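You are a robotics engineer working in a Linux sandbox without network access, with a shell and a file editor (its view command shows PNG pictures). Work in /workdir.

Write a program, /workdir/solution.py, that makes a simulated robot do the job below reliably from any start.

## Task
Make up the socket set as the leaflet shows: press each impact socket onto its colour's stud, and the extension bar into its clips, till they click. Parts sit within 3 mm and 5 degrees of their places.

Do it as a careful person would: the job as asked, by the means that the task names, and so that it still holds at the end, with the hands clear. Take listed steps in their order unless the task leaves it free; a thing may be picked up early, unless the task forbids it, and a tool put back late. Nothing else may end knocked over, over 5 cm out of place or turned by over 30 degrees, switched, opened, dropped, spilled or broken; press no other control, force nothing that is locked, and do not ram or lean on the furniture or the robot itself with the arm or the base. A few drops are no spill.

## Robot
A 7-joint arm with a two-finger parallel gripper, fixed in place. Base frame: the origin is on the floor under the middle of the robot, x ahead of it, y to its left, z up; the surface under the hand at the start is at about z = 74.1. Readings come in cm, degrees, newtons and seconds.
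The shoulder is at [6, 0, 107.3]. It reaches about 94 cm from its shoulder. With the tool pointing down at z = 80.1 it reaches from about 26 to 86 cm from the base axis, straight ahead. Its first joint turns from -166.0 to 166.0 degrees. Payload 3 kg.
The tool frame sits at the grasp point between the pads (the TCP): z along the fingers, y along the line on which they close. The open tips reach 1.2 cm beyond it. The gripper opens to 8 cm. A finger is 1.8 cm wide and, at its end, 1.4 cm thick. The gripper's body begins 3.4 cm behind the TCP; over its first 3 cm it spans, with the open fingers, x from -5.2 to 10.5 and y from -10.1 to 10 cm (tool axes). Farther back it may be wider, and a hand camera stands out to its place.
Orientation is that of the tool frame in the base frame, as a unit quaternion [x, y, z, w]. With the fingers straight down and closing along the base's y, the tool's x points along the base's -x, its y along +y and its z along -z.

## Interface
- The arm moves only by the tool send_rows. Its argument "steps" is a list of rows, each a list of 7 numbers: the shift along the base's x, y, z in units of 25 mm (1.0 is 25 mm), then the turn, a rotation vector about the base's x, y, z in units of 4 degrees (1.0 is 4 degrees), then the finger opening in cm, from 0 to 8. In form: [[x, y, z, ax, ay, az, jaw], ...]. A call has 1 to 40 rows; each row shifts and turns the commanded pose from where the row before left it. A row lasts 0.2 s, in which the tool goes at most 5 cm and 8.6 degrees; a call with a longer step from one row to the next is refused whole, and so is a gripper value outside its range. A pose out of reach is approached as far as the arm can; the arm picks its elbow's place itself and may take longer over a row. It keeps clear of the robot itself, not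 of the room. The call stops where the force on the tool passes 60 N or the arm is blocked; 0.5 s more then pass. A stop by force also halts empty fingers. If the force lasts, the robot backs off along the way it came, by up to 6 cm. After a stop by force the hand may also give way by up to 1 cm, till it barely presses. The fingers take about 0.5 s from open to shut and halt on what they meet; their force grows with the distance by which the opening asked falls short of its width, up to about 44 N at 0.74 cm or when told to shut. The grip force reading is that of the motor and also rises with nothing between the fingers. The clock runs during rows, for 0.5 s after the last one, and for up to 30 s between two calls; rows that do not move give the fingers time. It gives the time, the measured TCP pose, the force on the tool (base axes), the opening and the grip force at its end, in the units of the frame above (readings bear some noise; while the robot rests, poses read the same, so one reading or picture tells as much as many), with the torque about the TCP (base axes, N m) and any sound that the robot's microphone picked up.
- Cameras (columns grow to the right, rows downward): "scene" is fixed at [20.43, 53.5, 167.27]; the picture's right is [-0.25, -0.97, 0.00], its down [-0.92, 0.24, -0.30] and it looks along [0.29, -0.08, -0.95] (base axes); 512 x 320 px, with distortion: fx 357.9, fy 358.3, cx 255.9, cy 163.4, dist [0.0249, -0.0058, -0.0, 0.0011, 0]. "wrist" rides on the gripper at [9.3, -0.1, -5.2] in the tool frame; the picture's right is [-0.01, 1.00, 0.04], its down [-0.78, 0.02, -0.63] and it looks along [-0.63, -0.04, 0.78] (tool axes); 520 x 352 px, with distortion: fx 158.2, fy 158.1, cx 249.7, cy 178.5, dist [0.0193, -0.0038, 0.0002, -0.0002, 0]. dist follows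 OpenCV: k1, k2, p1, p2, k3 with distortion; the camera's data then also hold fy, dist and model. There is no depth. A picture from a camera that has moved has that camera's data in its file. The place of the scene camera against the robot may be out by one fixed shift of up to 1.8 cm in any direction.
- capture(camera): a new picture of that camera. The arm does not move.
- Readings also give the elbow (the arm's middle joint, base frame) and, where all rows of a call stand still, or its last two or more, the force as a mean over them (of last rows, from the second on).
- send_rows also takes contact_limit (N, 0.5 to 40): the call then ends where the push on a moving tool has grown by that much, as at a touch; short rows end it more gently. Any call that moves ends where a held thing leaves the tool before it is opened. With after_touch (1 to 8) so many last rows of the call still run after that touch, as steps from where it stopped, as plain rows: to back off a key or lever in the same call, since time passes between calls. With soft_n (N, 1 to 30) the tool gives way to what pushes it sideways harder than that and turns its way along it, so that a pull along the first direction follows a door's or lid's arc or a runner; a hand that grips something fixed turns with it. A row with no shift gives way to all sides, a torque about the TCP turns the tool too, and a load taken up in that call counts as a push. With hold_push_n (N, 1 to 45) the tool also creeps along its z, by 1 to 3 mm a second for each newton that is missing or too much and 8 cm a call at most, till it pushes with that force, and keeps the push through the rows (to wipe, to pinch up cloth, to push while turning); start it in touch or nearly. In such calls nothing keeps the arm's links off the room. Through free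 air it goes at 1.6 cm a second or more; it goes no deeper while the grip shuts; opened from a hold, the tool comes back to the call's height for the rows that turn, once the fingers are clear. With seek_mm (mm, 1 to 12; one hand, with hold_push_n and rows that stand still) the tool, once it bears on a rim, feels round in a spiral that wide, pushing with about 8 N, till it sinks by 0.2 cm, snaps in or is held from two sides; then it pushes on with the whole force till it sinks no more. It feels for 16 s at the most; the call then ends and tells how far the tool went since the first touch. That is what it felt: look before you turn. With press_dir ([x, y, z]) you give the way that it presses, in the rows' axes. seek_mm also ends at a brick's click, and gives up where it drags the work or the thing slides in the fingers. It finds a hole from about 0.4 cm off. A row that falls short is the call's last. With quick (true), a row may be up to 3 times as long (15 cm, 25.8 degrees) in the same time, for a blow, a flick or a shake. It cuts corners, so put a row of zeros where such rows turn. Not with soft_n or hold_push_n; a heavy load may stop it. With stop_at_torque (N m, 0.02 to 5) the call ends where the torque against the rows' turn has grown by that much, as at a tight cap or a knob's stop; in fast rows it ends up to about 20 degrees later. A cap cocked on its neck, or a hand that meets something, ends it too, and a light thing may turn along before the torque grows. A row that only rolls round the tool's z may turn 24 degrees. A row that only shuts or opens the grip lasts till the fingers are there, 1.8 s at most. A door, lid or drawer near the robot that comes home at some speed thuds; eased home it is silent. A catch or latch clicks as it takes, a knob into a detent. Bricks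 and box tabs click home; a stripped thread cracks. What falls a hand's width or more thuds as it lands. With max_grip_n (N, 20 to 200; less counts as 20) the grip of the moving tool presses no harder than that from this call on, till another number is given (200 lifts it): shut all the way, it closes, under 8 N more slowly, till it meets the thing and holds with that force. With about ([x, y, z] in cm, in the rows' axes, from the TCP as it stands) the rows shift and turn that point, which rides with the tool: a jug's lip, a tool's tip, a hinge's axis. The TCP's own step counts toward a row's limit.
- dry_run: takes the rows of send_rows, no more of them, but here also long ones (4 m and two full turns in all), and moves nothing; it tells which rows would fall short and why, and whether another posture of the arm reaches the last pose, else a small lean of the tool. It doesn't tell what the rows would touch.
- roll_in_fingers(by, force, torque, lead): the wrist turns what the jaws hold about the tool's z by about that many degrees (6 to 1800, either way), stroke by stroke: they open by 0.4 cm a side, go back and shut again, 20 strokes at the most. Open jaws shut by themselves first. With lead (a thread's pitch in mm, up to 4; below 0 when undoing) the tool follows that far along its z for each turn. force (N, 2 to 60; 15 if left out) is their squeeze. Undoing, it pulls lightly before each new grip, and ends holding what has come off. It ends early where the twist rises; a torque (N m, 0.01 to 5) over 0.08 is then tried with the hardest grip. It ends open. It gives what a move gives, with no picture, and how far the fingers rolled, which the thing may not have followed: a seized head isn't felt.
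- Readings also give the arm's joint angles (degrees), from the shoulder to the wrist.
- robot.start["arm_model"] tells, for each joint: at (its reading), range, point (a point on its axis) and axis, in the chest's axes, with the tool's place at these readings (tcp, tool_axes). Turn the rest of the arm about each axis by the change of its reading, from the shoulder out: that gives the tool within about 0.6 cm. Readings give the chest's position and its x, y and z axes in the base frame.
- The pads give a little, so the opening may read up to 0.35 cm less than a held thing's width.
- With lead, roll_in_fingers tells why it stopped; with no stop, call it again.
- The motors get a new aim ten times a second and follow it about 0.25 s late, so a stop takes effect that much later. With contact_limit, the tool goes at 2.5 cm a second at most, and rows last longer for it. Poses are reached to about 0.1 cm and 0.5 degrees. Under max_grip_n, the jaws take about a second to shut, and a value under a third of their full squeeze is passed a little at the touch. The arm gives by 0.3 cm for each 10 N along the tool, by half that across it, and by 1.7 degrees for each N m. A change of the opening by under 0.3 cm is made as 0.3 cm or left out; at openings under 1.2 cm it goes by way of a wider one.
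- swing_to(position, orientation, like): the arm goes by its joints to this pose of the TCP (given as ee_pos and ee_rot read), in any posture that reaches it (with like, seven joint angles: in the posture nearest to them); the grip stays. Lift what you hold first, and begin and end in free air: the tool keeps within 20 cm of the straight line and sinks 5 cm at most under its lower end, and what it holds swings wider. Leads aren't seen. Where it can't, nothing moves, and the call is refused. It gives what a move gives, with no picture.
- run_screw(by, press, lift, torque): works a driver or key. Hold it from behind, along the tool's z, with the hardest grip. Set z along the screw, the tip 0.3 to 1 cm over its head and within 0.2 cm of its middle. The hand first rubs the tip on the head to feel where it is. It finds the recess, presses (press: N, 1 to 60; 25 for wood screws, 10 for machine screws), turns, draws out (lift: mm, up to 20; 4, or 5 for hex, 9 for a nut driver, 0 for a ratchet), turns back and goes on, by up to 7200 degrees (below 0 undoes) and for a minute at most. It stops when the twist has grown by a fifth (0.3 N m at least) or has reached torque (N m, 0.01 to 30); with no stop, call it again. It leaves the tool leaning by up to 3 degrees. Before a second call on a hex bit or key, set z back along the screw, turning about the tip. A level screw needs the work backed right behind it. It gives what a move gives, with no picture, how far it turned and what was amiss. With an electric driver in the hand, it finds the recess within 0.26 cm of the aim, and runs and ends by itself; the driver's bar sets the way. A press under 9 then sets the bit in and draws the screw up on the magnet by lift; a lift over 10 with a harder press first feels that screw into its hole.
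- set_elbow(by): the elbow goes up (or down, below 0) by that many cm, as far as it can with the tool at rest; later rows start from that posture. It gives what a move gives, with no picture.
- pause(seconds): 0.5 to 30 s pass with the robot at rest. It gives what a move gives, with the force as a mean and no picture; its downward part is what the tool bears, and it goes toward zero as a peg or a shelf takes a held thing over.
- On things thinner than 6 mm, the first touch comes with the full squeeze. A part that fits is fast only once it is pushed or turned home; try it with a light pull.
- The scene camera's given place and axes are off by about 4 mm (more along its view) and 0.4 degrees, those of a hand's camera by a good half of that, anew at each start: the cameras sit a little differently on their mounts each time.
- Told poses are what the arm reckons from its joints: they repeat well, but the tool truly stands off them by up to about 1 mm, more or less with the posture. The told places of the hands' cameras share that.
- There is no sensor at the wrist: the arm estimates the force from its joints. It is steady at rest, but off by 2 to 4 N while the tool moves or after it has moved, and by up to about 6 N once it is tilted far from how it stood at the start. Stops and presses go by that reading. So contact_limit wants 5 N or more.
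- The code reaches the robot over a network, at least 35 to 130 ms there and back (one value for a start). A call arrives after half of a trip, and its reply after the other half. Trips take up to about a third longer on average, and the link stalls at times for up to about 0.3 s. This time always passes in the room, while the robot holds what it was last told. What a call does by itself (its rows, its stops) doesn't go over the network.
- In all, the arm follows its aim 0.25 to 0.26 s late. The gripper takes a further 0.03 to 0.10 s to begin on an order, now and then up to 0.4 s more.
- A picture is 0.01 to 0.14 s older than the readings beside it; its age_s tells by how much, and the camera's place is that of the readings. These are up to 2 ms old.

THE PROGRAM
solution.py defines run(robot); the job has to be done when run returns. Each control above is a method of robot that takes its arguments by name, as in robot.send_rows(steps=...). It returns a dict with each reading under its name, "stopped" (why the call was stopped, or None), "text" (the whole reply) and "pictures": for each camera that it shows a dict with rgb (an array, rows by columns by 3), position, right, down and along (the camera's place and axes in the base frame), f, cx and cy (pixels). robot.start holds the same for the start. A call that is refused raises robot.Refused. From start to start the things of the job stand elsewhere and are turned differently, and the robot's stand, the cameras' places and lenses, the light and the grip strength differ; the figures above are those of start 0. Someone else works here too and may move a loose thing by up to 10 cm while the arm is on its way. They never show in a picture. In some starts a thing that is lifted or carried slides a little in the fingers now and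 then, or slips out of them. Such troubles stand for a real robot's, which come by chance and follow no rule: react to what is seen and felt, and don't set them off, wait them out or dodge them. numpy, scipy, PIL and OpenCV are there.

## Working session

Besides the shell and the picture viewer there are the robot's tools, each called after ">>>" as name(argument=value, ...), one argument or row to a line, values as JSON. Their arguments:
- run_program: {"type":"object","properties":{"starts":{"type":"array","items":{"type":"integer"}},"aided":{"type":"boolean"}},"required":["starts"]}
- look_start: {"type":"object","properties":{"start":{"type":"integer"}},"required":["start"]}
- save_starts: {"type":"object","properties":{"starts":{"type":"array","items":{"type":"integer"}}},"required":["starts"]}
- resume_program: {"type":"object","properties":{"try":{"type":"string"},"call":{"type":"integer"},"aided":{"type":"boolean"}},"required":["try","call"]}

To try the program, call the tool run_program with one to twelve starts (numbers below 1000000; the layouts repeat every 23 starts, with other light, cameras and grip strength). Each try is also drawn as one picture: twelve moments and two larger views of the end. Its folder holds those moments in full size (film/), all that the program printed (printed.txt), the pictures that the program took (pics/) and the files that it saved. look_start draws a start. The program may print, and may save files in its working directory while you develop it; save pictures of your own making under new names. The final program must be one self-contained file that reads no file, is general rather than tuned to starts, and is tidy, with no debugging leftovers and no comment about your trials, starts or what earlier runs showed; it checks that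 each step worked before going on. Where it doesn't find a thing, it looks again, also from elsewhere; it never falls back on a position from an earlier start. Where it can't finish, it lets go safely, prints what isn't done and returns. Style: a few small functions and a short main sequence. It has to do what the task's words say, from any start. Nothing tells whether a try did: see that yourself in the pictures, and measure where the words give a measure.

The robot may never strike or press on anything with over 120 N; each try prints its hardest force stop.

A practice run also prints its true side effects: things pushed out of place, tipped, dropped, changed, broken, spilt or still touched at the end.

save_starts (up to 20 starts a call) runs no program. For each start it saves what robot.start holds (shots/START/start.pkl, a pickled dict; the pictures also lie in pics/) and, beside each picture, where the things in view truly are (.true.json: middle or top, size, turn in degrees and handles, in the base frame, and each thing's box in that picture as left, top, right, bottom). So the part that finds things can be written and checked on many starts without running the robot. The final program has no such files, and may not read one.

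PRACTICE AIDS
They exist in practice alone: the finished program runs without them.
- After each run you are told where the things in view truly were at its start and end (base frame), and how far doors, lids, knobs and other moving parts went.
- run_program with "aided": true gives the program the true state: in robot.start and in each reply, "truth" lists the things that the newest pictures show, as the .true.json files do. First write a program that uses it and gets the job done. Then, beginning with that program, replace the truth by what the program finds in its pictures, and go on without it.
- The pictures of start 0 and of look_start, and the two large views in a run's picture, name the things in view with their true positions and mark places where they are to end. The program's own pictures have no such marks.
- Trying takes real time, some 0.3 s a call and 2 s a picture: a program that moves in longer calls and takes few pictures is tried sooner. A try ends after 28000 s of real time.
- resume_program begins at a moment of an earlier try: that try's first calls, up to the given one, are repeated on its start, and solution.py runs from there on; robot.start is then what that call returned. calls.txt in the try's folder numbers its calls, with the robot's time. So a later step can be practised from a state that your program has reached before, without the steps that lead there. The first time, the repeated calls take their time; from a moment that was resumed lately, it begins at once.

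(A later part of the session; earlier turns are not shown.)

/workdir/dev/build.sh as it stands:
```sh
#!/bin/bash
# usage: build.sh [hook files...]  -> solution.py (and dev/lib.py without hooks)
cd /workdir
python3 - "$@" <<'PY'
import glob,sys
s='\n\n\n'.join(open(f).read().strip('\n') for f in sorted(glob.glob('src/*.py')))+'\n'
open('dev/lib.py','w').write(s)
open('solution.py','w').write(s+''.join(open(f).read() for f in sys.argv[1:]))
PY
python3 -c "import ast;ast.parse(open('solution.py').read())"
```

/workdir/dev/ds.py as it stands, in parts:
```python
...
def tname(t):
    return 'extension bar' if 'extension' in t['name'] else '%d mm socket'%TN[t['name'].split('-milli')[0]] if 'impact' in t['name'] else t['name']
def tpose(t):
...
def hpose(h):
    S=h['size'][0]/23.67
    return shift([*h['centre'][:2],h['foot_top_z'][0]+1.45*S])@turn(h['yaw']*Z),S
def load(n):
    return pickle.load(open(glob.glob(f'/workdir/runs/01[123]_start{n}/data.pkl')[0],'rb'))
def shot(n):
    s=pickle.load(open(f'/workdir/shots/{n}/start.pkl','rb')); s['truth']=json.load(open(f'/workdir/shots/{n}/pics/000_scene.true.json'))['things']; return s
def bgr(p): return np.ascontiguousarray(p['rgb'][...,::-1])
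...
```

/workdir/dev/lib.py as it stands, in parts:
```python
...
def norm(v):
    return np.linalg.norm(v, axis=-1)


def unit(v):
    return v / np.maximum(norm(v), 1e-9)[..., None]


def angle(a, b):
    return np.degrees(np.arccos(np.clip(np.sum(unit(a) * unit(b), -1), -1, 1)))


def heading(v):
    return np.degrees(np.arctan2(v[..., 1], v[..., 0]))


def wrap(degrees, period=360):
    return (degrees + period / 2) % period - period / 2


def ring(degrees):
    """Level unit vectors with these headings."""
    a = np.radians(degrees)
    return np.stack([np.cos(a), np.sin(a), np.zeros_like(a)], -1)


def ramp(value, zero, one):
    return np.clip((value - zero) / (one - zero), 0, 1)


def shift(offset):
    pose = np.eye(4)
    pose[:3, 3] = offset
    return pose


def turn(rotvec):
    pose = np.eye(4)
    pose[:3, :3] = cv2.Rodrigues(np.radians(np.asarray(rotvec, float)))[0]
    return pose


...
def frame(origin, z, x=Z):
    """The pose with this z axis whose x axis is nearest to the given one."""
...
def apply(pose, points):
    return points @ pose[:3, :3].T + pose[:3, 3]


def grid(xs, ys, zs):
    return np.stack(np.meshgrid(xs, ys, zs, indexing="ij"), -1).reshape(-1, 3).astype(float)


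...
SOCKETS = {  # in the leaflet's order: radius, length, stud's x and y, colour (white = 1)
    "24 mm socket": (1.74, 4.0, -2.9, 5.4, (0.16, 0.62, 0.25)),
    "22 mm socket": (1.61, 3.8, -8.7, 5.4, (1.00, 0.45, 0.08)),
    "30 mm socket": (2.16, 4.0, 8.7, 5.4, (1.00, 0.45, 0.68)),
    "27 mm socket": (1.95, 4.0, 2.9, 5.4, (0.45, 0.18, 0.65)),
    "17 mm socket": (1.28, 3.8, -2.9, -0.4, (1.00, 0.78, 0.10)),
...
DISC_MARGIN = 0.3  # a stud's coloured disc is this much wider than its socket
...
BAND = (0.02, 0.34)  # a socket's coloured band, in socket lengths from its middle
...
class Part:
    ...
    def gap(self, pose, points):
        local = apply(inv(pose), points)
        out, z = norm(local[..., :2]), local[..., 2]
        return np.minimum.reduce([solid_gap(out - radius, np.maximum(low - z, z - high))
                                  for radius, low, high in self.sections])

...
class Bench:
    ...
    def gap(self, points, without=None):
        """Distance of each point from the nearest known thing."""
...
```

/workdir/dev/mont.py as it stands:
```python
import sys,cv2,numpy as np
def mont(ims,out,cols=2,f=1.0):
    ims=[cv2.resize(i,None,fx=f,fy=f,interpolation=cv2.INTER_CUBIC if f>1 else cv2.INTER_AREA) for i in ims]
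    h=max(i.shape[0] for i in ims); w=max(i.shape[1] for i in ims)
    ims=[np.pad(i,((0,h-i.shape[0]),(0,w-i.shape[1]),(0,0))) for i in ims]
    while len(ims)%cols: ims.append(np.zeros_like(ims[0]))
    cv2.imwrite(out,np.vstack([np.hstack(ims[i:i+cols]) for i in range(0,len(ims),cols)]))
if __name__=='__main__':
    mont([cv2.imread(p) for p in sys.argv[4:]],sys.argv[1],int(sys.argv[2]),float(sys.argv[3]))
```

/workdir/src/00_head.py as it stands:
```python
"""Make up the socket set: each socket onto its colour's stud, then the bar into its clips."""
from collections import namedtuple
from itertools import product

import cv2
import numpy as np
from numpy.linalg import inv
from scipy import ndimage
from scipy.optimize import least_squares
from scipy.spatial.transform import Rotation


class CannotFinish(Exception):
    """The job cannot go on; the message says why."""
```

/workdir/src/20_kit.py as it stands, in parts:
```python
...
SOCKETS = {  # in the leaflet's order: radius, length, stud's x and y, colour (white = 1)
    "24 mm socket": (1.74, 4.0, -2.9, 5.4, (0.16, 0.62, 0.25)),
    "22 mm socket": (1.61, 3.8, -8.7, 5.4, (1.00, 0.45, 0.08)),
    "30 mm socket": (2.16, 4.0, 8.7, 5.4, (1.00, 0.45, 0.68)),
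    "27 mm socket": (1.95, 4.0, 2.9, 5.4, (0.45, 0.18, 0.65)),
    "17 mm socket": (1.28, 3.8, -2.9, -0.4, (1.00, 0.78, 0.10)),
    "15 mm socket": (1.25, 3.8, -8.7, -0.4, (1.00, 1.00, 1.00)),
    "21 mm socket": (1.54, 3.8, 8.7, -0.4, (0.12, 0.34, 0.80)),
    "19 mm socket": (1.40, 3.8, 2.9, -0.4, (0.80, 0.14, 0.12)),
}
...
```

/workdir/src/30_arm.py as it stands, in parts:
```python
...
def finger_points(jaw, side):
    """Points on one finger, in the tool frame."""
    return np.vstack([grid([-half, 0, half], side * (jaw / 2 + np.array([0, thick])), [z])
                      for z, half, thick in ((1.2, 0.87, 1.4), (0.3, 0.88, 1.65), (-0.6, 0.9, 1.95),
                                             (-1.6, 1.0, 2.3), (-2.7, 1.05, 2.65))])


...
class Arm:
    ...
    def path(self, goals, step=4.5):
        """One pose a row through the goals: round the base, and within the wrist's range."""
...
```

View /workdir/v/a.png

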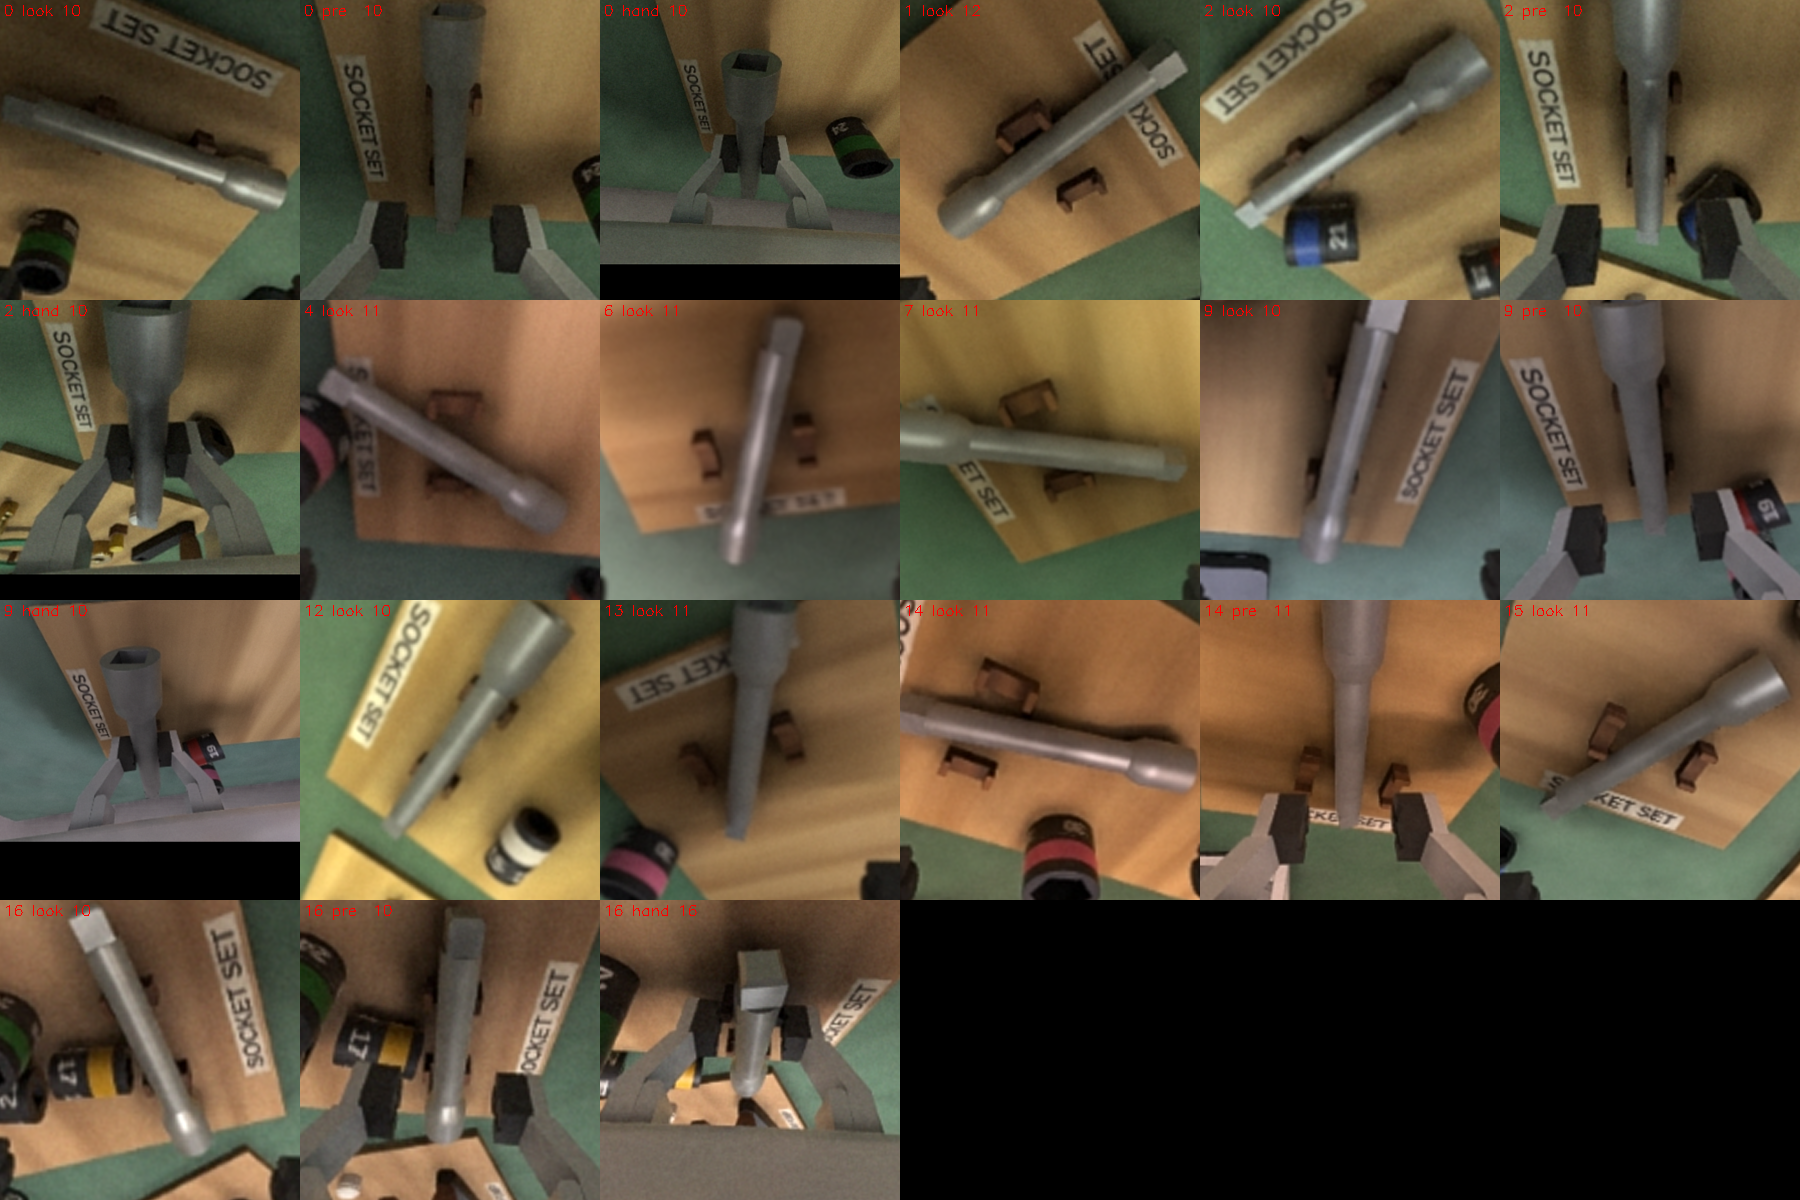

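```bash
cd /workdir
cat > src/40_view.py <<'EOF'
# ---------------------------------------------------------------- pictures


def tint(colour):
    """Hue and saturation as one vector that hardly changes in a shadow."""
    logs = np.log(colour + 0.03)
    return logs - logs.mean(-1, keepdims=True)


def sample(image, pixels):
    """The image's values at these pixels; NaN outside of it."""
    flat = pixels.reshape(-1, 2).astype(np.float32)
    rows = np.pad(flat, ((0, 1024 - len(flat) % 1024), (0, 0))).reshape(-1, 1024, 2)
    values = cv2.remap(image, rows, None, cv2.INTER_LINEAR, borderValue=(np.nan,) * 4)
    return values.reshape(-1, *image.shape[2:])[:len(flat)].reshape(pixels.shape[:-1] + image.shape[2:])


def known_mean(values, least=0.5):
    """The mean along the last axis without the NaNs; it fades if less than that share is known."""
    return np.nansum(values, -1) / np.maximum(np.isfinite(values).sum(-1), least * values.shape[-1])


class Camera:
    """What is learnt about a camera: its white, and the errors of its told data
    (shift, turn, and shift of the picture's centre)."""

    def __init__(self):
        self.white = np.array([175, 168, 160], np.float32)
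        self.error = np.zeros(8)


class View:
    """One picture, with the means to go between it and the base frame."""

    def __init__(self, picture, camera):
        self.camera, self.rgb = camera, picture["rgb"].astype(np.float32)
        self.told = frame(picture["position"], np.array(picture["along"]), np.array(picture["right"]))
        self.focal = np.array([picture["f"], picture.get("fy", picture["f"])])
        self.centre = np.array([picture["cx"], picture["cy"]]) - 0.5
        self.distortion = np.array(picture.get("dist", np.zeros(5)), float)

    @property
    def pose(self):
        return self.told @ shift(self.camera.error[:3]) @ turn(self.camera.error[3:6])

    @property
    def eye(self):
        return apply(self.told, self.camera.error[:3])

    def distort(self, flat):
        x, y = flat[..., 0], flat[..., 1]
        k1, k2, p1, p2, k3 = self.distortion
        r = np.minimum(x * x + y * y, 7.0)
        gain = 1 + r * (k1 + r * (k2 + r * k3)) + 2 * np.clip(p1 * y + p2 * x, -0.1, 0.1)
        return np.stack([x * gain + p2 * r, y * gain + p1 * r], -1)

    def project(self, points):
        local = apply(inv(self.pose), points)
        flat = local[..., :2] / np.maximum(local[..., 2:], 0.01)
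        return self.distort(flat) * self.focal + self.centre + self.camera.error[6:]

    def rays(self, pixels):
        flat = seen = (pixels - self.centre - self.camera.error[6:]) / self.focal
        for _ in range(8):
            flat = flat + seen - self.distort(flat)
        return unit(flat @ self.pose[:3, :2].T + self.pose[:3, 2])

    def read(self, layer, points):
        return sample(layer, self.project(points))

    def cover(self, points):
        """A mask of what the convex hull of these points covers."""
        corners = np.clip(self.project(points), -5000, 5000).round().astype(np.int32)
        mask = np.zeros(self.rgb.shape[:2], np.uint8)
        return cv2.dilate(cv2.fillConvexPoly(mask, cv2.convexHull(corners), 1), np.ones((5, 5))) > 0

    def blank_hand(self, tool, jaw):
        """Mark the pixels that show the gripper itself as unknown."""
        for side in (-1, 1):
            finger = finger_points(jaw, side)
            for piece in (finger[:18], np.vstack([finger[12:], finger[-6:] - Z])):
                self.rgb[self.cover(apply(tool, piece))] = np.nan
        self.rgb[self.cover(apply(tool, grid([2.0], np.linspace(-11, 11, 9), [-3.4, -9])))] = np.nan

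    def develop(self):
        """Work out the layers that things are sought in; likenesses run from 0 to 1."""
        self.colour = cv2.GaussianBlur(self.rgb, (3, 3), 0.6) / self.camera.white
        self.tint, self.value = tint(self.colour), self.colour.max(-1)
        self.saturation = norm(self.tint)
        self.grey = ramp(self.saturation, 0.24, 0.12)
        self.black = np.maximum(self.grey * ramp(self.value, 0.6, 0.35), ramp(self.value, 0.16, 0.08))
        return self

    def likeness(self, colour):
        wanted = tint(np.float32(colour))
        if norm(wanted) < 0.15:
            return self.grey * ramp(self.value, 0.12, 0.3)
        return ramp(angle(self.tint, wanted), 30, 13) * ramp(self.saturation / norm(wanted), 0.25, 0.55)
EOF
python3 - <<'EOF'
import re
s=open('/workdir/src/20_kit.py').read()
for a,b in (("(0.16, 0.62, 0.25)","(0.30, 0.68, 0.36)"),("(1.00, 0.45, 0.08)","(1.00, 0.50, 0.22)"),("(1.00, 0.45, 0.68)","(1.00, 0.58, 0.72)"),("(0.45, 0.18, 0.65)","(0.54, 0.34, 0.76)"),("(1.00, 0.78, 0.10)","(1.00, 0.80, 0.24)"),("(0.12, 0.34, 0.80)","(0.28, 0.44, 0.80)"),("(0.80, 0.14, 0.12)","(0.80, 0.28, 0.24)")): s=s.replace(a,b)
open('/workdir/src/20_kit.py','w').write(s)
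EOF
dev/build.sh; python3 - <<'EOF'
import sys; sys.path.insert(0,'/workdir/dev')
from ds import *
ims=[]
for n,tag in ((8,'survey'),(2,'hand 17 mm socket'),(9,'hand 24 mm socket'),(4,'pre 15 mm socket'),(12,'look 24 mm socket'),(6,'look 27 mm socket')):
    d=[d for d in load(n) if d['tag']==tag][0]
    v=View(d['pic'],Camera()); v.blank_hand(d['tool'],d['gap']); im=bgr(d['pic']); m=np.isnan(v.rgb[...,0]); im[m,2]=255; ims.append(im)
mont(ims,'v/a.png',3,1.1)
EOF
```

```text
(no output)
```

View /workdir/v/a.png

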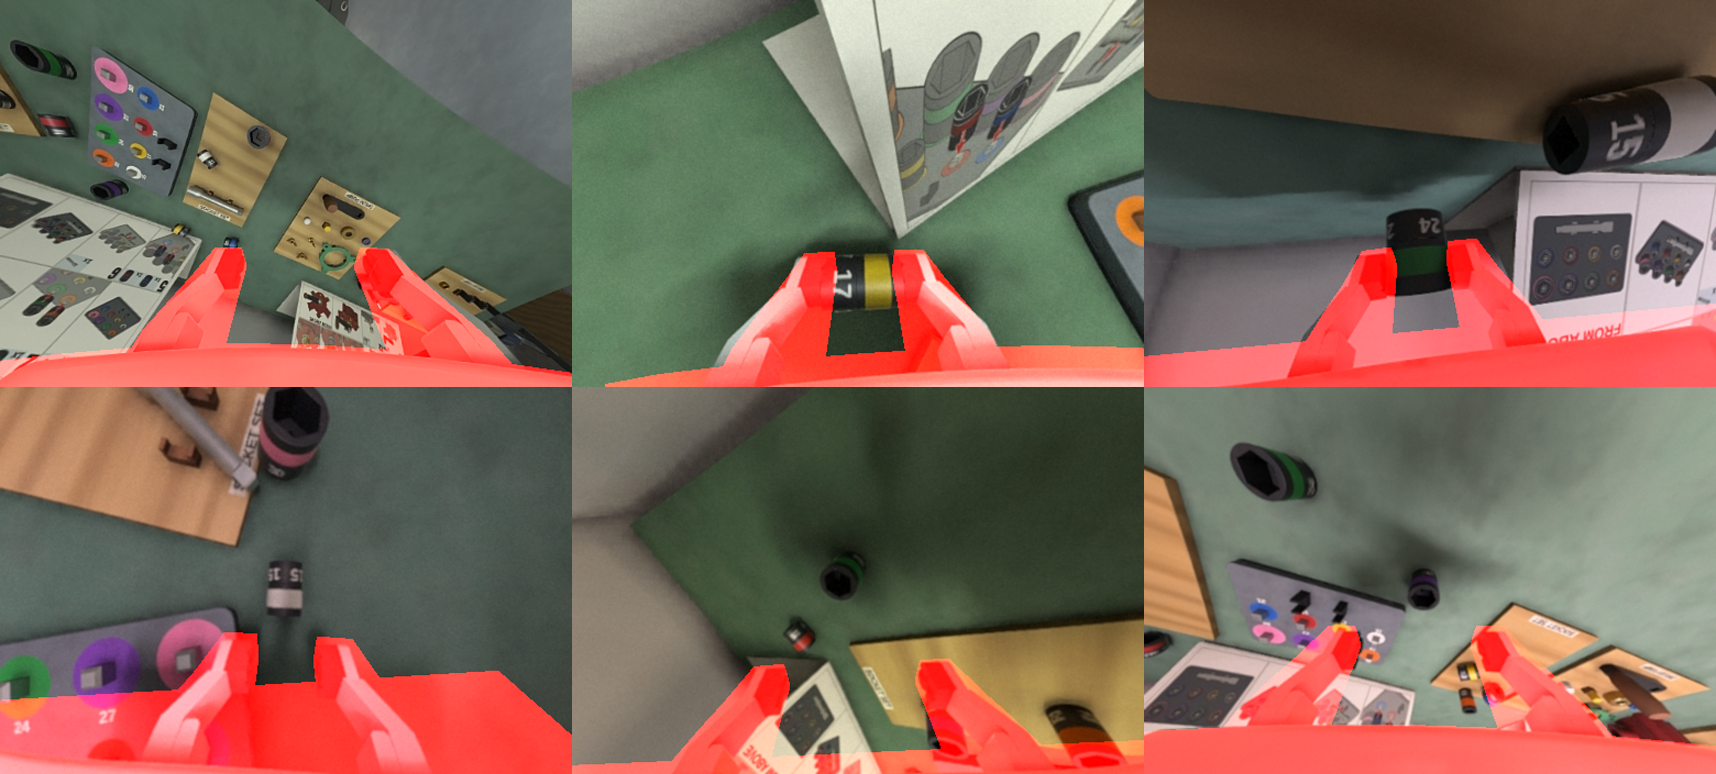

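```bash
cd /workdir && python3 - <<'EOF'
s=open('/workdir/src/40_view.py').read()
s=s.replace("""float)

    @property
    def pose""","""float)
        self.widest = np.sum((0.56 * np.array(self.rgb.shape[1::-1]) / self.focal) ** 2)

    @property
    def pose""").replace("y * y, 7.0)","y * y, self.widest)")
s=s.replace("[-3.4, -9])))] = np.nan","[-3.4, -6.5])))] = np.nan")
open('/workdir/src/40_view.py','w').write(s)
EOF
cat > src/50_edges.py <<'EOF'
# ---------------------------------------------------------------- fitting outlines to edges
# An outline is an array of points, each with the direction of the edge that it lies on.


def arc(radius, height, degrees):
    return np.stack([radius * ring(degrees) + height * Z, ring(degrees + 90)], 1)


def line(start, end, count):
    points = np.linspace(start, end, count)
    return np.stack([points, np.tile(unit(points[-1] - points[0]), (count, 1))], 1)


def carry(pose, outlines):
    return np.concatenate(outlines) @ pose[:3, :3].T + [pose[:3, 3], np.zeros(3)]


def part_outline(part, pose, eye):
    """The part's silhouette from this eye, with the borders of a socket's band."""
    eye = apply(inv(pose), eye)
    facing, half = heading(eye), part.length / 2
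    if part.is_socket:
        sides = [(0.96 * part.radius, -0.9 * half, -0.3 * half), (part.radius, 0.1 * half, 0.9 * half)]
        ends = [(0.96 * part.radius, -half), (part.radius, half)]
        pieces = [arc(part.radius, share * part.length, facing + np.linspace(-55, 55, 12)) for share in BAND]
    else:
        sides = [(radius, low + 0.7, high - 0.2) for radius, low, high in part.sections[:2]]
        ends, pieces = [(part.radius, -half), (part.sections[2, 0], half)], []
    for radius, end in ends:
        behind = eye[2] / end > 1
        pieces.append(arc(radius, end, facing + 180 * behind + np.linspace(-65, 65, 14 if part.is_socket else 8)))
    for (radius, low, high), side in product(sides, (-1, 1)):
        grazing = radius * ring(facing + side * np.degrees(np.arccos(min(1, radius / norm(eye[:2])))))
        pieces.append(line(grazing + low * Z, grazing + high * Z, int(5 + 1.5 * (high - low))))
    return carry(pose, pieces)


def hidden(points, eye, blockers):
    """Which points lie behind one of these (part, pose)."""
    steps = points[:, None] + np.arange(0.3, 9, 0.5)[:, None] * unit(eye - points)[:, None]
    behind = np.zeros(len(points), bool)
    for part, pose in blockers:
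        behind |= part.gap(pose, steps).min(1) < 0.15
    return behind


def contrast_across(view, outline, offsets):
    """For each point of an outline: its pixel, the normal there, and the contrast along that normal."""
    pixels = view.project(outline[:, 0])
    along = unit(view.project(outline[:, 0] + 0.01 * outline[:, 1]) - pixels)
    normals = along[:, ::-1] * [1, -1]
    across = pixels[:, None] + offsets[:, None] * normals[:, None]
    profiles = sum(sample(view.rgb, across + step * along[:, None]) for step in (-1, 0, 1)) / 3
    return pixels, normals, norm(ndimage.gaussian_filter1d(profiles, 1.6, axis=1, order=1, mode="nearest"))


def find_edges(view, outline, reach):
    """The edge within reach (pixels) of each point of an outline: place, normal, and whether there is one."""
    offsets = np.arange(-reach - 1.5, reach + 1.6, 0.5)
    pixels, normals, contrast = contrast_across(view, outline, offsets)
    seen, contrast = np.isfinite(contrast).all(1), np.nan_to_num(contrast)
    before, middle, after = contrast[:, :-2], contrast[:, 1:-1], contrast[:, 2:]
    peaks = (middle >= before) * (middle > after) * middle * np.exp(-(offsets[1:-1] / reach) ** 2 / 2)
    best = np.arange(len(peaks)), peaks.argmax(1)
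    bend = np.minimum(before - 2 * middle + after, -1e-6)
    offset = offsets[1:-1][best[1]] + ((before - after) / bend / 4)[best]
    return pixels + offset[:, None] * normals, normals, seen & (peaks[best] > 0.6) & (abs(offset) < reach)


def fit_outline(views, outline_for, guess, reaches, blockers=(), pull=lambda values: 0.01 * values):
    """The values for which outline_for(values, view) lies on the edges in the views, while pull(values)
    stays small; also gives how many of the points lie on an edge in the last view."""
    values = np.array(guess, float)

    def misses(values):
        return [np.sum((view.project(outline_for(values, view)[found, 0]) - places[found]) * normals[found], 1)
                for view, (places, normals, found) in zip(views, edges)]

    def errors(values):
        miss = np.concatenate(misses(values)) / tolerance
        return np.r_[np.sign(miss) * np.sqrt(np.log1p(miss ** 2)), pull(values)]

    for reach in reaches:
        edges, tolerance = [], max(reach / 4, 0.4)
        for view in views:
            outline = outline_for(values, view)
            places, normals, found = find_edges(view, outline, reach)
            edges.append((places, normals, found & ~hidden(outline[:, 0], view.eye, blockers)))
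        values = values + least_squares(lambda change: errors(values + change), 0 * values, max_nfev=8).x
    return values, np.sum(abs(misses(values)[-1]) < 0.8)
EOF
cat > src/52_holder.py <<'EOF'
# ---------------------------------------------------------------- finding the holder


def spot_holder(view, centre, span, scales, seated=()):
    """The best (score, pose, scale) of the holder at the height of the centre and within span of it."""
    step = 0.5
    across = np.arange(-span - 14, span + 14, step)
    cells = (centre + grid(across, across, [0])).reshape(len(across), -1, 3)
    pixels, seated = view.project(cells), {part.name: part for part in seated}
    plate = np.nan_to_num(sample(view.grey, pixels), nan=0.3)
    marks = [(plate / 3, np.array([x, y, 0])) for x in (-10.5, -5.8, 5.8, 10.5) for y in (-7.2, 2.3)]
    for name, (_, _, x, y, colour) in SOCKETS.items():
        if name in seated:
            middles = cells.reshape(-1, 3) + seated[name].length / 2 * Z
            mark = rate_socket(view, seated[name], middles, np.tile(Z, (len(middles), 1))).reshape(plate.shape)
        else:
            mark = cv2.blur(np.nan_to_num(sample(view.likeness(colour), pixels), nan=0.2), (7, 7))
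        marks.append((mark.astype(np.float32), np.array([x, y, 0])))
    best, inner = (0, None, None), np.arange(-span, span, step)
    for yaw, scale in product(range(0, 360, 4), scales):
        total = 0
        for mark, place in marks:
            i, j, _ = np.round((14 + scale * apply(turn(yaw * Z), place)) / step).astype(int)
            total = total + mark[i:i + len(inner), j:j + len(inner)]
        if total.max() > best[0]:
            i, j = np.unravel_index(total.argmax(), total.shape)
            best = total.max(), shift(centre + [inner[i], inner[j], 0]) @ turn(yaw * Z), scale
    return best


def holder_outline():
    """The rims of the coloured discs, at nominal size."""
    return np.concatenate([carry(shift([x, y, 0]), [arc(radius + DISC_MARGIN, 0, np.arange(0, 360, 12))])
                           for radius, _, x, y, _ in SOCKETS.values()])


def fit_holder(views, pose, scale, reaches, calibrate=False):
    """The pose and scale of the bare holder; with calibrate, the errors of the camera's data are learnt too."""
    camera, shape = views[0].camera, holder_outline()
    spread = np.array([9, 9, 9, 90, 9] + [0.3, 0.3, 0.3, 0.4, 0.4, 0.4, 1.5, 1.5] * calibrate)

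    def placed(values):
        return shift(values[:3]) @ pose @ turn(values[3] * Z), scale + values[4] / 10

    def outline_for(values, view):
        if calibrate:
            camera.error = values[5:]
        holder, size = placed(values)
        return carry(holder, [shape * [[size], [1]]])

    guess = np.r_[np.zeros(5), camera.error][:len(spread)]
    values, matches = fit_outline(views, outline_for, guess, reaches, pull=lambda values: values / spread)
    return *placed(values), matches


def measure_white(views, holder, scale):
    """The colour of the white disc, as bright as it is out of the hand's shadow."""
    rim = apply(holder, scale * (np.array([*SOCKETS["15 mm socket"][2:4], 0]) + 1.2 * ring(np.arange(0, 360, 15))))
    colours = np.concatenate([view.read(view.rgb, rim) for view in views])
    colours = colours[np.nan_to_num(colours.max(1), nan=255) < 250]
    return np.median(colours[colours.sum(1) >= np.median(colours.sum(1))], 0)
EOF
dev/build.sh; cat > dev/t1.py <<'EOF'
from ds import *
out={}
for n in range(23):
    D=load(n); H,S=hpose(D[0]['all']['socket holder']); t0=time.time()
    v=View(shot(n)['pictures']['scene'],Camera()).develop()
    sc,P,s=spot_holder(v,np.array([55,0,75.5]),45,(0.94,1.0,1.06))
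    msg='%2d scene %.1f %s'%(n,sc,np.r_[(P-H)[:2,3],wrap(heading(P[:3,0])-heading(H[:3,0]))].round(1))
    cam=Camera(); vs=[View(d['pic'],cam) for d in D[:11]]
    for v,d in zip(vs,D): v.blank_hand(d['tool'],d['gap']); v.develop()
    sc,P,s=spot_holder(vs[1],np.array([55,0,75.5]),45,(0.94,1.0,1.06))
    msg+=' wrist %.1f %s'%(sc,np.r_[(P-H)[:2,3],wrap(heading(P[:3,0])-heading(H[:3,0]))].round(1))
    same=[v for v,d in zip(vs,D) if norm((hpose(d['all']['socket holder'])[0]-H)[:3,3])<0.15]
    P,s,m=fit_holder([vs[1]],P,s,(4,3,2)); P,s,m=fit_holder(vs[1:3],P,s,(5,4,3,2)); P,s,m=fit_holder(same,P,s,(5,4,3,2,1.5),True)
    cam.white=measure_white(same,P,s)
    print(msg,len(same),(P-H)[:3,3],'%.3f'%(s-S),m,cam.error,cam.white.round(),'%.1fs'%(time.time()-t0))
    out[n]=(P,s,cam.error,cam.white)
pickle.dump(out,open('/workdir/dev/calib.pkl','wb'))
EOF
cd dev && python3 t1.py
```

```text
 0 scene 4.6 [ 14.7 -30.4  38. ] wrist 4.5 [  28.2  -60.9 -142. ] 11 [ 28.   -60.39   0.66] 0.057 0 [ 0.19  0.19 -0.03 -0.12 -0.46  0.04 -0.16 -0.53] [106. 103.  92.] 1.5s
 1 scene 8.1 [-0.3  0.4 -1. ] wrist 6.7 [-0.3 -0.1  3. ] 11 [-0.23 -0.05 -0.13] 0.001 41 [ 0.02 -0.08  0.58  0.14  0.03 -0.11  0.3  -0.87] [215. 207. 183.] 1.6s
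 2 scene 7.4 [-0.3  0.5 -1. ] wrist 8.5 [-0.3 -0.5  3. ] 11 [-0.63 -0.08  0.55] -0.006 82 [ 0.01 -0.38  0.4   0.02 -0.08  0.15 -0.11 -1.67] [210. 217. 205.] 1.5s
 3 scene 6.5 [ 1.8 -0.5  2. ] wrist 8.4 [0.3 0.  2. ] 11 [-0.03 -0.07 -0.09] 0.002 226 [ 0.18 -0.01  0.2  -0.08  0.11 -0.15  0.34 -0.02] [182. 184. 171.] 1.4s
 4 scene 8.2 [-1.3  0.5  0. ] wrist 7.9 [-0.3 -0.5  0. ] 11 [ 0.04 -0.05 -0.04] 0.002 219 [ 0.08 -0.12 -0.09 -0.45  0.18  0.02  0.08  0.46] [225. 202. 208.] 1.5s
 5 scene 8.4 [-0.5  0.5 -0. ] wrist 8.7 [ 0.  0. -0.] 11 [ 0.11 -0.07 -0.03] 0.000 182 [-0.07  0.03  0.52  0.05 -0.22 -0.1   0.28 -0.26] [230. 222. 198.] 1.5s
 6 scene 8.6 [ 1.9  0.7 -1. ] wrist 8.1 [ 0.4  0.2 -1. ] 11 [-0.03  0.02 -0.02] 0.003 235 [-0.25 -0.13 -0.35  0.08 -0.19 -0.02  0.06  0.13] [234. 213. 215.] 1.5s
 7 scene 7.0 [0.8 0.5 1. ] wrist 8.5 [-0.2  0.   1. ] 7 [ 0.01 -0.02 -0.  ] 0.004 212 [ 0.05  0.1   0.4   0.13 -0.04  0.13  0.54  0.08] [239. 238. 220.] 1.1s
 8 scene 7.4 [-0.8  0.4  2. ] wrist 8.4 [-0.8  0.4  2. ] 11 [-0.36  0.22 -0.31] -0.003 66 [-0.01 -0.11  0.5  -0.31  0.26 -0.52 -0.39  0.74] [192. 197. 186.] 1.5s
 9 scene 8.3 [0.  0.9 2. ] wrist 7.1 [-0.5 -0.6  2. ] 11 [-0.6  -0.31 -0.45] -0.008 69 [-0.17 -0.29  0.83 -0.54  0.03  0.53  0.43  1.49] [227. 215. 228.] 1.5s
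10 scene 9.1 [0.3 0.8 1. ] wrist 8.7 [-0.2 -0.2  1. ] 11 [-0.05 -0.01 -0.03] -0.001 230 [-0.03  0.09 -0.02 -0.15  0.08  0.03  0.06  0.55] [193. 179. 168.] 1.4s
11 scene 5.1 [-1.2 -0.5  3. ] wrist 5.7 [-0.7  0.   3. ] 11 [-0.05 -0.01  0.01] 0.004 230 [ 0.12  0.19  0.21 -0.33  0.08  0.19 -0.    0.21] [199. 210. 212.] 1.4s
12 scene 4.5 [ 47.6 -55.8 167. ] wrist 3.6 [10.1 -7.8 91. ] 11 [10.42 -8.13 -0.06] 0.035 65 [-0.17  0.13 -0.09 -0.19  0.1   0.25 -0.44  1.38] [181. 145.  76.] 1.5s
13 scene 4.8 [0.4 1.7 1. ] wrist 5.1 [-0.1 -0.3  1. ] 11 [-0.07  0.02  0.05] 0.003 195 [ 0.1   0.17 -0.33  0.12  0.09 -0.09  0.08  0.09] [195. 189. 187.] 1.3s
14 scene 5.0 [-2.  -1.8 18. ] wrist 7.4 [-0.5 -1.8  2. ] 11 [-0.25 -0.21 -0.44] -0.004 55 [ 0.03 -0.28  0.49 -0.13 -0.04  0.12  0.48 -0.61] [232. 198. 184.] 1.5s
15 scene 8.3 [-1.2 -1.3  2. ] wrist 8.6 [-0.2 -0.3  2. ] 11 [-0.05  0.   -0.05] 0.002 228 [ 0.16  0.11 -0.    0.18  0.05 -0.16  0.44  0.55] [218. 208. 201.] 1.5s
16 scene 4.4 [  41.4  -50.6 -121. ] wrist 3.9 [  15.4  -10.1 -153. ] 11 [16.54 -9.91 -1.3 ] 0.044 52 [-0.14 -0.15  0.07 -0.06 -0.15  0.02 -1.8  -0.95] [76. 93. 78.] 1.5s
17 scene 4.5 [-30.6 -57.3 142. ] wrist 4.5 [  49.9  -45.8 -130. ] 11 [ 46.99 -44.11   2.71] 0.046 0 [-0.09 -0.01 -0.    0.07 -0.21 -0.24  0.51  0.16] [112. 108.  99.] 1.3s
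18 scene 6.8 [ 0.9 -0.6  1. ] wrist 7.8 [-0.6 -0.1  1. ] 11 [-0.47  0.11 -0.11] -0.006 81 [-0.1  -0.06  0.44 -0.25  0.12 -0.38 -0.51  1.06] [227. 209. 189.] 1.5s
19 scene 9.2 [-0.3 -0.2 -1. ] wrist 8.9 [-0.8 -0.7 -1. ] 11 [-0.14 -0.25 -0.47] -0.003 63 [ 0.   -0.34  0.99  0.07 -0.    0.22  0.09 -1.06] [189. 180. 165.] 1.4s
20 scene 8.8 [1.1 1.9 1. ] wrist 8.6 [ 0.1 -0.1  1. ] 8 [ 0.07 -0.05  0.07] 0.002 230 [ 0.07  0.18  0.01  0.27  0.26 -0.01  0.42  0.07] [236. 229. 217.] 1.1s
21 scene 7.9 [ 1.  -0.3 -1. ] wrist 8.3 [-0.5  0.2 -1. ] 11 [-0.13 -0.11 -0.12] 0.000 227 [-0.05 -0.11 -0.3  -0.33 -0.07  0.11 -0.4   0.09] [228. 220. 206.] 1.3s
22 scene 4.5 [ 28.4 -55.5 -97. ] wrist 4.0 [ 16.4 -30.  -41. ] 6 [ 14.44 -29.45   2.34] -0.009 7 [ 0.28  0.07 -0.01  0.09  0.04  0.59  1.02  1.2 ] [120. 107.  88.] 1.1s
```

```bash
cd /workdir && python3 - <<'EOF'
s=open('/workdir/src/40_view.py').read()
s=s.replace("""        self.white = np.array([175, 168, 160], np.float32)
        self.error = np.zeros(8)
""","""        self.white, self.error = None, np.zeros(8)

    def learn_white(self, colours, share):
        \"\"\"Take this share of the colours, the lightest that aren't overexposed, for white.\"\"\"
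        colours = np.reshape(colours, (-1, 3))
        colours = colours[np.nan_to_num(colours.max(1), nan=255) < 252]
        if len(colours):
            self.white = np.median(colours[colours.min(1) >= np.quantile(colours.min(1), 1 - share)], 0)
""")
open('/workdir/src/40_view.py','w').write(s)
s=open('/workdir/src/52_holder.py').read()
s=s[:s.index("def measure_white")]+'''def white_disc(holder, scale):
    """Points on the white disc."""
    return apply(holder, scale * ([*SOCKETS["15 mm socket"][2:4], 0] + 1.2 * ring(np.arange(0, 360, 15))))
'''
open('/workdir/src/52_holder.py','w').write(s)
s=open('/workdir/src/50_edges.py').read()
s=s[:s.index("def fit_outline")]+'''def fit_outline(views, outline_for, guess, reaches, pull, blockers=()):
    """The values for which outline_for(values, view) lies on the edges in the views while pull(values)
    stays small, and for each view which of the outline's points then lie on an edge (NaN if not in sight)."""
    def errors(values):
        return np.concatenate([np.sum((view.project(outline_for(values, view)[:, 0]) - places) * normals, 1)
                               for view, (places, normals, _) in zip(views, edges)] + [pull(values)])

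    values = np.array(guess, float)
    for reach in reaches:
        edges = [find_edges(view, outline_for(values, view), reach, blockers) for view in views]
        found = np.concatenate([found for _, _, found in edges])
        start = left = errors(values)
        slopes = np.stack([errors(values + nudge) - start for nudge in 1e-3 * np.eye(len(values))], 1) / 1e-3
        for tolerance in np.geomspace(reach, max(reach / 5, 0.4), 8):
            weights = np.ones(len(start))
            weights[:len(found)] = (found == 1) / np.hypot(tolerance, left[:len(found)])
            change = np.linalg.lstsq(slopes * weights[:, None], -start * weights, rcond=None)[0]
            left = start + slopes @ change
        values = values + change
    return values, (found * (abs(errors(values)[:len(found)]) < 0.9)).reshape(len(views), -1)
'''
s=s.replace('''def find_edges(view, outline, reach):
    """The edge within reach (pixels) of each point of an outline: place, normal, and whether there is one."""''','''def find_edges(view, outline, reach, blockers):
    """The edge within reach (pixels) of each point of an outline: its place, its normal,
    and whether there is one (NaN where the point is not in sight)."""''')
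s=s.replace("""    seen, contrast = np.isfinite(contrast).all(1), np.nan_to_num(contrast)
""","""    seen = np.isfinite(contrast).all(1) & ~hidden(outline[:, 0], view.eye, blockers)
    contrast = np.nan_to_num(contrast)
""")
s=s.replace("""    return pixels + offset[:, None] * normals, normals, seen & (peaks[best] > 0.6) & (abs(offset) < reach)
""","""    found = (peaks[best] > 0.6) & (abs(offset) < reach)
    return pixels + (found * offset)[:, None] * normals, normals, np.where(seen, found, np.nan)
""")
open('/workdir/src/50_edges.py','w').write(s)
s=open('/workdir/src/00_head.py').read().replace("from scipy.optimize import least_squares\n","")
open('/workdir/src/00_head.py','w').write(s)
EOF
dev/build.sh; cat > dev/t1.py <<'EOF'
from ds import *
out={}
for n in range(23):
    D=load(n); H,S=hpose(D[0]['all']['socket holder']); t0=time.time()
    v=View(shot(n)['pictures']['scene'],Camera()); v.camera.learn_white(v.rgb,0.04); v.develop()
    sc,P,s=spot_holder(v,np.array([55,0,75.5]),45,(0.94,1.0,1.06))
    msg='%2d scene %.1f %s'%(n,sc,np.r_[(P-H)[:2,3],wrap(heading(P[:3,0])-heading(H[:3,0]))].round(1))
    cam=Camera(); vs=[View(d['pic'],cam) for d in D[:11]]; cam.learn_white([v.rgb for v in vs[:4]],0.04); w0=cam.white
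    for v,d in zip(vs,D): v.blank_hand(d['tool'],d['gap']); v.develop()
    r=[spot_holder(v,np.array([55,0,75.5]),45,(0.94,1.0,1.06)) for v in vs[:4]]; k=np.argmax([x[0] for x in r]); sc,P,s=r[k]
    msg+=' wrist %.1f %s'%(sc,np.r_[(P-H)[:2,3],wrap(heading(P[:3,0])-heading(H[:3,0]))].round(1))
    same=[v for v,d in zip(vs,D) if norm((hpose(d['all']['socket holder'])[0]-H)[:3,3])<0.15]
    P,s,m=fit_holder([vs[k]],P,s,(4,3,2)); P,s,m=fit_holder(vs[:4],P,s,(6,5,4,3,2)); P,s,m=fit_holder(same,P,s,(5,4,3,2,1.5),True)
    cam.learn_white([v.read(v.rgb,white_disc(P,s)) for v in same],0.5)
    print(msg,len(same),(P-H)[:3,3],'%.3f'%(s-S),'%.2f'%known_mean(m).min(),cam.error[[2,6,7]],cam.white/w0)
    out[n]=(P,s,cam.error,cam.white)
pickle.dump(out,open('/workdir/dev/calib.pkl','wb'))
EOF
cd dev && python3 t1.py
```

```text
 0 scene 4.5 [ -37.3  -59.9 -166. ] wrist 4.6 [  44.7  -47.4 -114. ] 11 [ 45.59 -47.71  -0.46] 0.149 0.00 [-0.01  0.76 -0.25] [0.6  0.6  0.62]
 1 scene 8.1 [-0.3  0.4  3. ] wrist 7.9 [-0.3 -0.1 -1. ] 11 [-0.28 -0.07 -0.13] 0.001 0.27 [ 0.6   0.41 -0.91] [1.12 1.12 1.11]
 2 scene 7.4 [-0.3  0.5 -1. ] wrist 8.5 [-0.3 -0.5  3. ] 11 [-0.65 -0.07  0.19] -0.006 0.21 [ 0.73 -0.1  -0.76] [1.07 1.1  1.13]
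 3 scene 8.3 [ 1.8 -0.5  2. ] wrist 8.4 [ 0.3 -0.5  2. ] 11 [-0.03 -0.07 -0.09] 0.002 0.57 [ 0.2   0.34 -0.03] [1.01 1.03 1.06]
 4 scene 8.1 [-1.3  1.   0. ] wrist 8.4 [-0.8  0.   0. ] 11 [ 0.04 -0.05 -0.04] 0.002 0.06 [-0.1   0.08  0.47] [0.98 0.98 1.  ]
 5 scene 8.6 [-0.5  0.5 -0. ] wrist 8.7 [ 0.  0. -0.] 11 [ 0.11 -0.07 -0.03] 0.000 0.89 [ 0.52  0.29 -0.27] [1.03 1.05 1.04]
 6 scene 8.5 [ 1.9  0.7 -1. ] wrist 8.2 [-0.1  0.7 -1. ] 11 [-0.03  0.02 -0.02] 0.003 0.42 [-0.35  0.06  0.13] [1.03 1.06 1.1 ]
 7 scene 8.5 [0.8 0.5 1. ] wrist 8.7 [-0.2  0.   1. ] 7 [ 0.01 -0.02 -0.  ] 0.004 0.78 [0.4  0.53 0.06] [1.06 1.07 1.16]
 8 scene 8.1 [-0.8  0.4  2. ] wrist 8.4 [-1.3  0.4  2. ] 11 [-0.33  0.12 -0.27] -0.003 0.24 [ 0.47 -0.4   0.57] [1.09 1.1  1.14]
 9 scene 8.4 [-0.5  0.9  2. ] wrist 8.5 [-0.5 -0.6  2. ] 11 [-0.61 -0.31 -0.45] -0.008 0.17 [0.83 0.44 1.5 ] [1.02 1.04 1.06]
10 scene 9.1 [0.3 0.3 1. ] wrist 8.7 [-0.2 -0.2  1. ] 11 [-0.05 -0.01 -0.03] -0.001 0.33 [-0.02  0.05  0.55] [1.14 1.17 1.19]
11 scene 8.2 [-1.2  0.  -1. ] wrist 8.4 [-0.7  0.   3. ] 11 [-0.05 -0.01  0.01] 0.004 0.41 [ 0.21 -0.01  0.21] [1.09 1.1  1.13]
12 scene 4.5 [ 47.6 -55.8 167. ] wrist 4.6 [ 57.6 -33.8 171. ] 11 [ 57.62 -34.07  -1.5 ] 0.052 0.00 [-0.    0.14  0.09] [0.6  0.59 0.62]
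13 scene 7.5 [0.4 1.2 1. ] wrist 5.9 [-0.1  0.2 -3. ] 11 [-0.07  0.02  0.05] 0.003 0.67 [-0.33  0.08  0.09] [1.02 1.03 1.05]
14 scene 5.7 [-1.5 -1.8 18. ] wrist 7.8 [-0.5 -1.8  2. ] 11 [-0.28 -0.23 -0.41] -0.004 0.23 [ 0.46  0.53 -0.67] [1.06 1.09 1.12]
15 scene 8.2 [-1.2 -1.3  2. ] wrist 8.5 [-0.2 -0.3  2. ] 11 [-0.04 -0.   -0.05] 0.002 0.47 [-0.01  0.44  0.48] [1.11 1.14 1.16]
16 scene 4.4 [  41.4  -50.6 -121. ] wrist 4.7 [ 30.4 -42.1 119. ] 11 [ 31.68 -43.21   0.05] -0.077 0.00 [-0.02  1.62  0.13] [0.59 0.57 0.54]
17 scene 4.5 [-30.1 -59.8 142. ] wrist 4.6 [ 46.4 -47.8 -46. ] 11 [ 45.3  -48.29   0.83] 0.011 0.00 [-0.    0.31 -0.21] [0.59 0.6  0.6 ]
18 scene 7.1 [ 0.9 -0.6  1. ] wrist 7.8 [-0.6 -0.6  1. ] 11 [-0.01 -0.04  0.02] 0.005 0.93 [ 0.25 -0.07  0.22] [1.07 1.1  1.13]
19 scene 9.1 [-0.3 -0.2 -1. ] wrist 8.9 [-0.8 -0.2 -1. ] 11 [-0.15 -0.26 -0.47] -0.003 0.27 [ 0.99  0.1  -1.07] [1.02 1.08 1.11]
20 scene 8.6 [1.1 1.9 1. ] wrist 8.7 [ 0.1 -0.1  1. ] 8 [ 0.07 -0.05  0.07] 0.002 0.00 [0.02 0.42 0.07] [1.11 1.15 1.16]
21 scene 8.1 [ 1.  -0.3 -1. ] wrist 8.2 [-0.5  0.2  3. ] 11 [-0.13 -0.11 -0.12] 0.000 0.62 [-0.3  -0.4   0.09] [0.98 1.01 1.06]
22 scene 4.5 [ 28.4 -55.5 -97. ] wrist 4.6 [  47.4  -45.  -117. ] 6 [ 41.45 -41.96   5.42] 0.018 0.00 [0.   0.5  0.07] [0.65 0.67 0.71]
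```

```bash
cd /workdir/dev && python3 - <<'EOF'
from ds import *
ims=[]
for n in range(23):
    D=load(n); d=D[2] if n!=13 else D[4]; H,S=hpose(d['all']['socket holder']); v=View(d['pic'],Camera())
    xs=np.arange(-14,14,0.09); ys=np.arange(10,-10,-0.09)
    P=grid(xs,ys,[0]).reshape(len(xs),-1,3).transpose(1,0,2)
    im=np.ascontiguousarray(np.nan_to_num(v.read(v.rgb,apply(H,S*P)))[...,::-1]).astype(np.uint8)
    for p in holder_outline()[:,0]: im[int((10-p[1])/.09),int((p[0]+14)/.09)]=(0,255,255)
    cv2.putText(im,'%d %s'%(n,d['all']['socket holder']['size']),(3,15),0,.5,(0,0,255)); ims.append(im)
    print(n,d['all']['socket holder']['size'],D[-1]['all']['30 mm socket']['size'],D[-1]['all']['15 mm socket']['size'],D[-1]['all']['extension bar']['size'])
mont(ims,'/workdir/v/a.png',6)
EOF
```

```text
0 [22.5, 16.0, 3.4] [4.1, 4.1, 3.8] [2.4, 2.3, 3.6] [13.4, 2.3, 2.3]
1 [21.8, 15.5, 3.3] [4.0, 3.9, 3.7] [2.3, 2.3, 3.5] [12.9, 2.2, 2.2]
2 [23.2, 16.5, 3.5] [4.3, 4.2, 3.9] [2.5, 2.4, 3.7] [13.8, 2.4, 2.4]
3 [21.9, 15.6, 3.3] [4.0, 4.0, 3.7] [2.3, 2.3, 3.5] [13.0, 2.2, 2.2]
4 [22.4, 15.9, 3.4] [4.1, 4.0, 3.8] [2.4, 2.3, 3.6] [13.3, 2.3, 2.3]
5 [25.4, 18.0, 3.9] [4.6, 4.6, 4.3] [2.7, 2.6, 4.1] [15.0, 2.6, 2.6]
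6 [21.9, 15.6, 3.3] [4.0, 3.9, 3.7] [2.3, 2.3, 3.5] [13.0, 2.2, 2.2]
7 [22.5, 16.0, 3.4] [4.1, 4.1, 3.8] [2.4, 2.4, 3.6] [13.4, 2.3, 2.3]
8 [23.5, 16.7, 3.6] [4.3, 4.2, 4.0] [2.5, 2.5, 3.8] [14.0, 2.4, 2.4]
9 [24.2, 17.2, 3.7] [4.4, 4.4, 4.1] [2.6, 2.5, 3.9] [14.3, 2.5, 2.5]
10 [24.2, 17.3, 3.7] [4.4, 4.4, 4.1] [2.6, 2.5, 3.9] [14.4, 2.5, 2.5]
11 [22.9, 16.3, 3.5] [4.2, 4.1, 3.9] [2.4, 2.4, 3.7] [13.6, 2.3, 2.3]
12 [24.4, 17.3, 3.7] [4.5, 4.4, 4.1] [2.6, 2.5, 3.9] [14.4, 2.5, 2.5]
13 [22.0, 15.7, 3.4] [4.0, 4.0, 3.7] [2.3, 2.3, 3.5] [13.1, 2.2, 2.2]
14 [23.8, 17.0, 3.6] [4.4, 4.3, 4.0] [2.5, 2.5, 3.8] [14.1, 2.4, 2.4]
15 [21.9, 15.6, 3.3] [4.0, 3.9, 3.7] [2.3, 2.3, 3.5] [13.0, 2.2, 2.2]
16 [24.0, 17.1, 3.7] [4.4, 4.3, 4.1] [2.5, 2.5, 3.9] [14.2, 2.4, 2.4]
17 [23.4, 16.7, 3.6] [4.3, 4.2, 4.0] [2.5, 2.4, 3.8] [13.9, 2.4, 2.4]
18 [21.9, 15.6, 3.3] [4.0, 4.0, 3.7] [2.3, 2.3, 3.5] [13.0, 2.2, 2.2]
19 [24.6, 17.5, 3.8] [4.5, 4.4, 4.2] [2.6, 2.6, 4.0] [14.6, 2.5, 2.5]
20 [23.8, 16.9, 3.6] [4.3, 4.3, 4.0] [2.5, 2.5, 3.8] [14.1, 2.4, 2.4]
21 [22.8, 16.2, 3.5] [4.2, 4.1, 3.9] [2.4, 2.4, 3.7] [13.5, 2.3, 2.3]
22 [22.8, 16.2, 3.5] [4.2, 4.1, 3.9] [2.4, 2.4, 3.7] [13.5, 2.3, 2.3]
```

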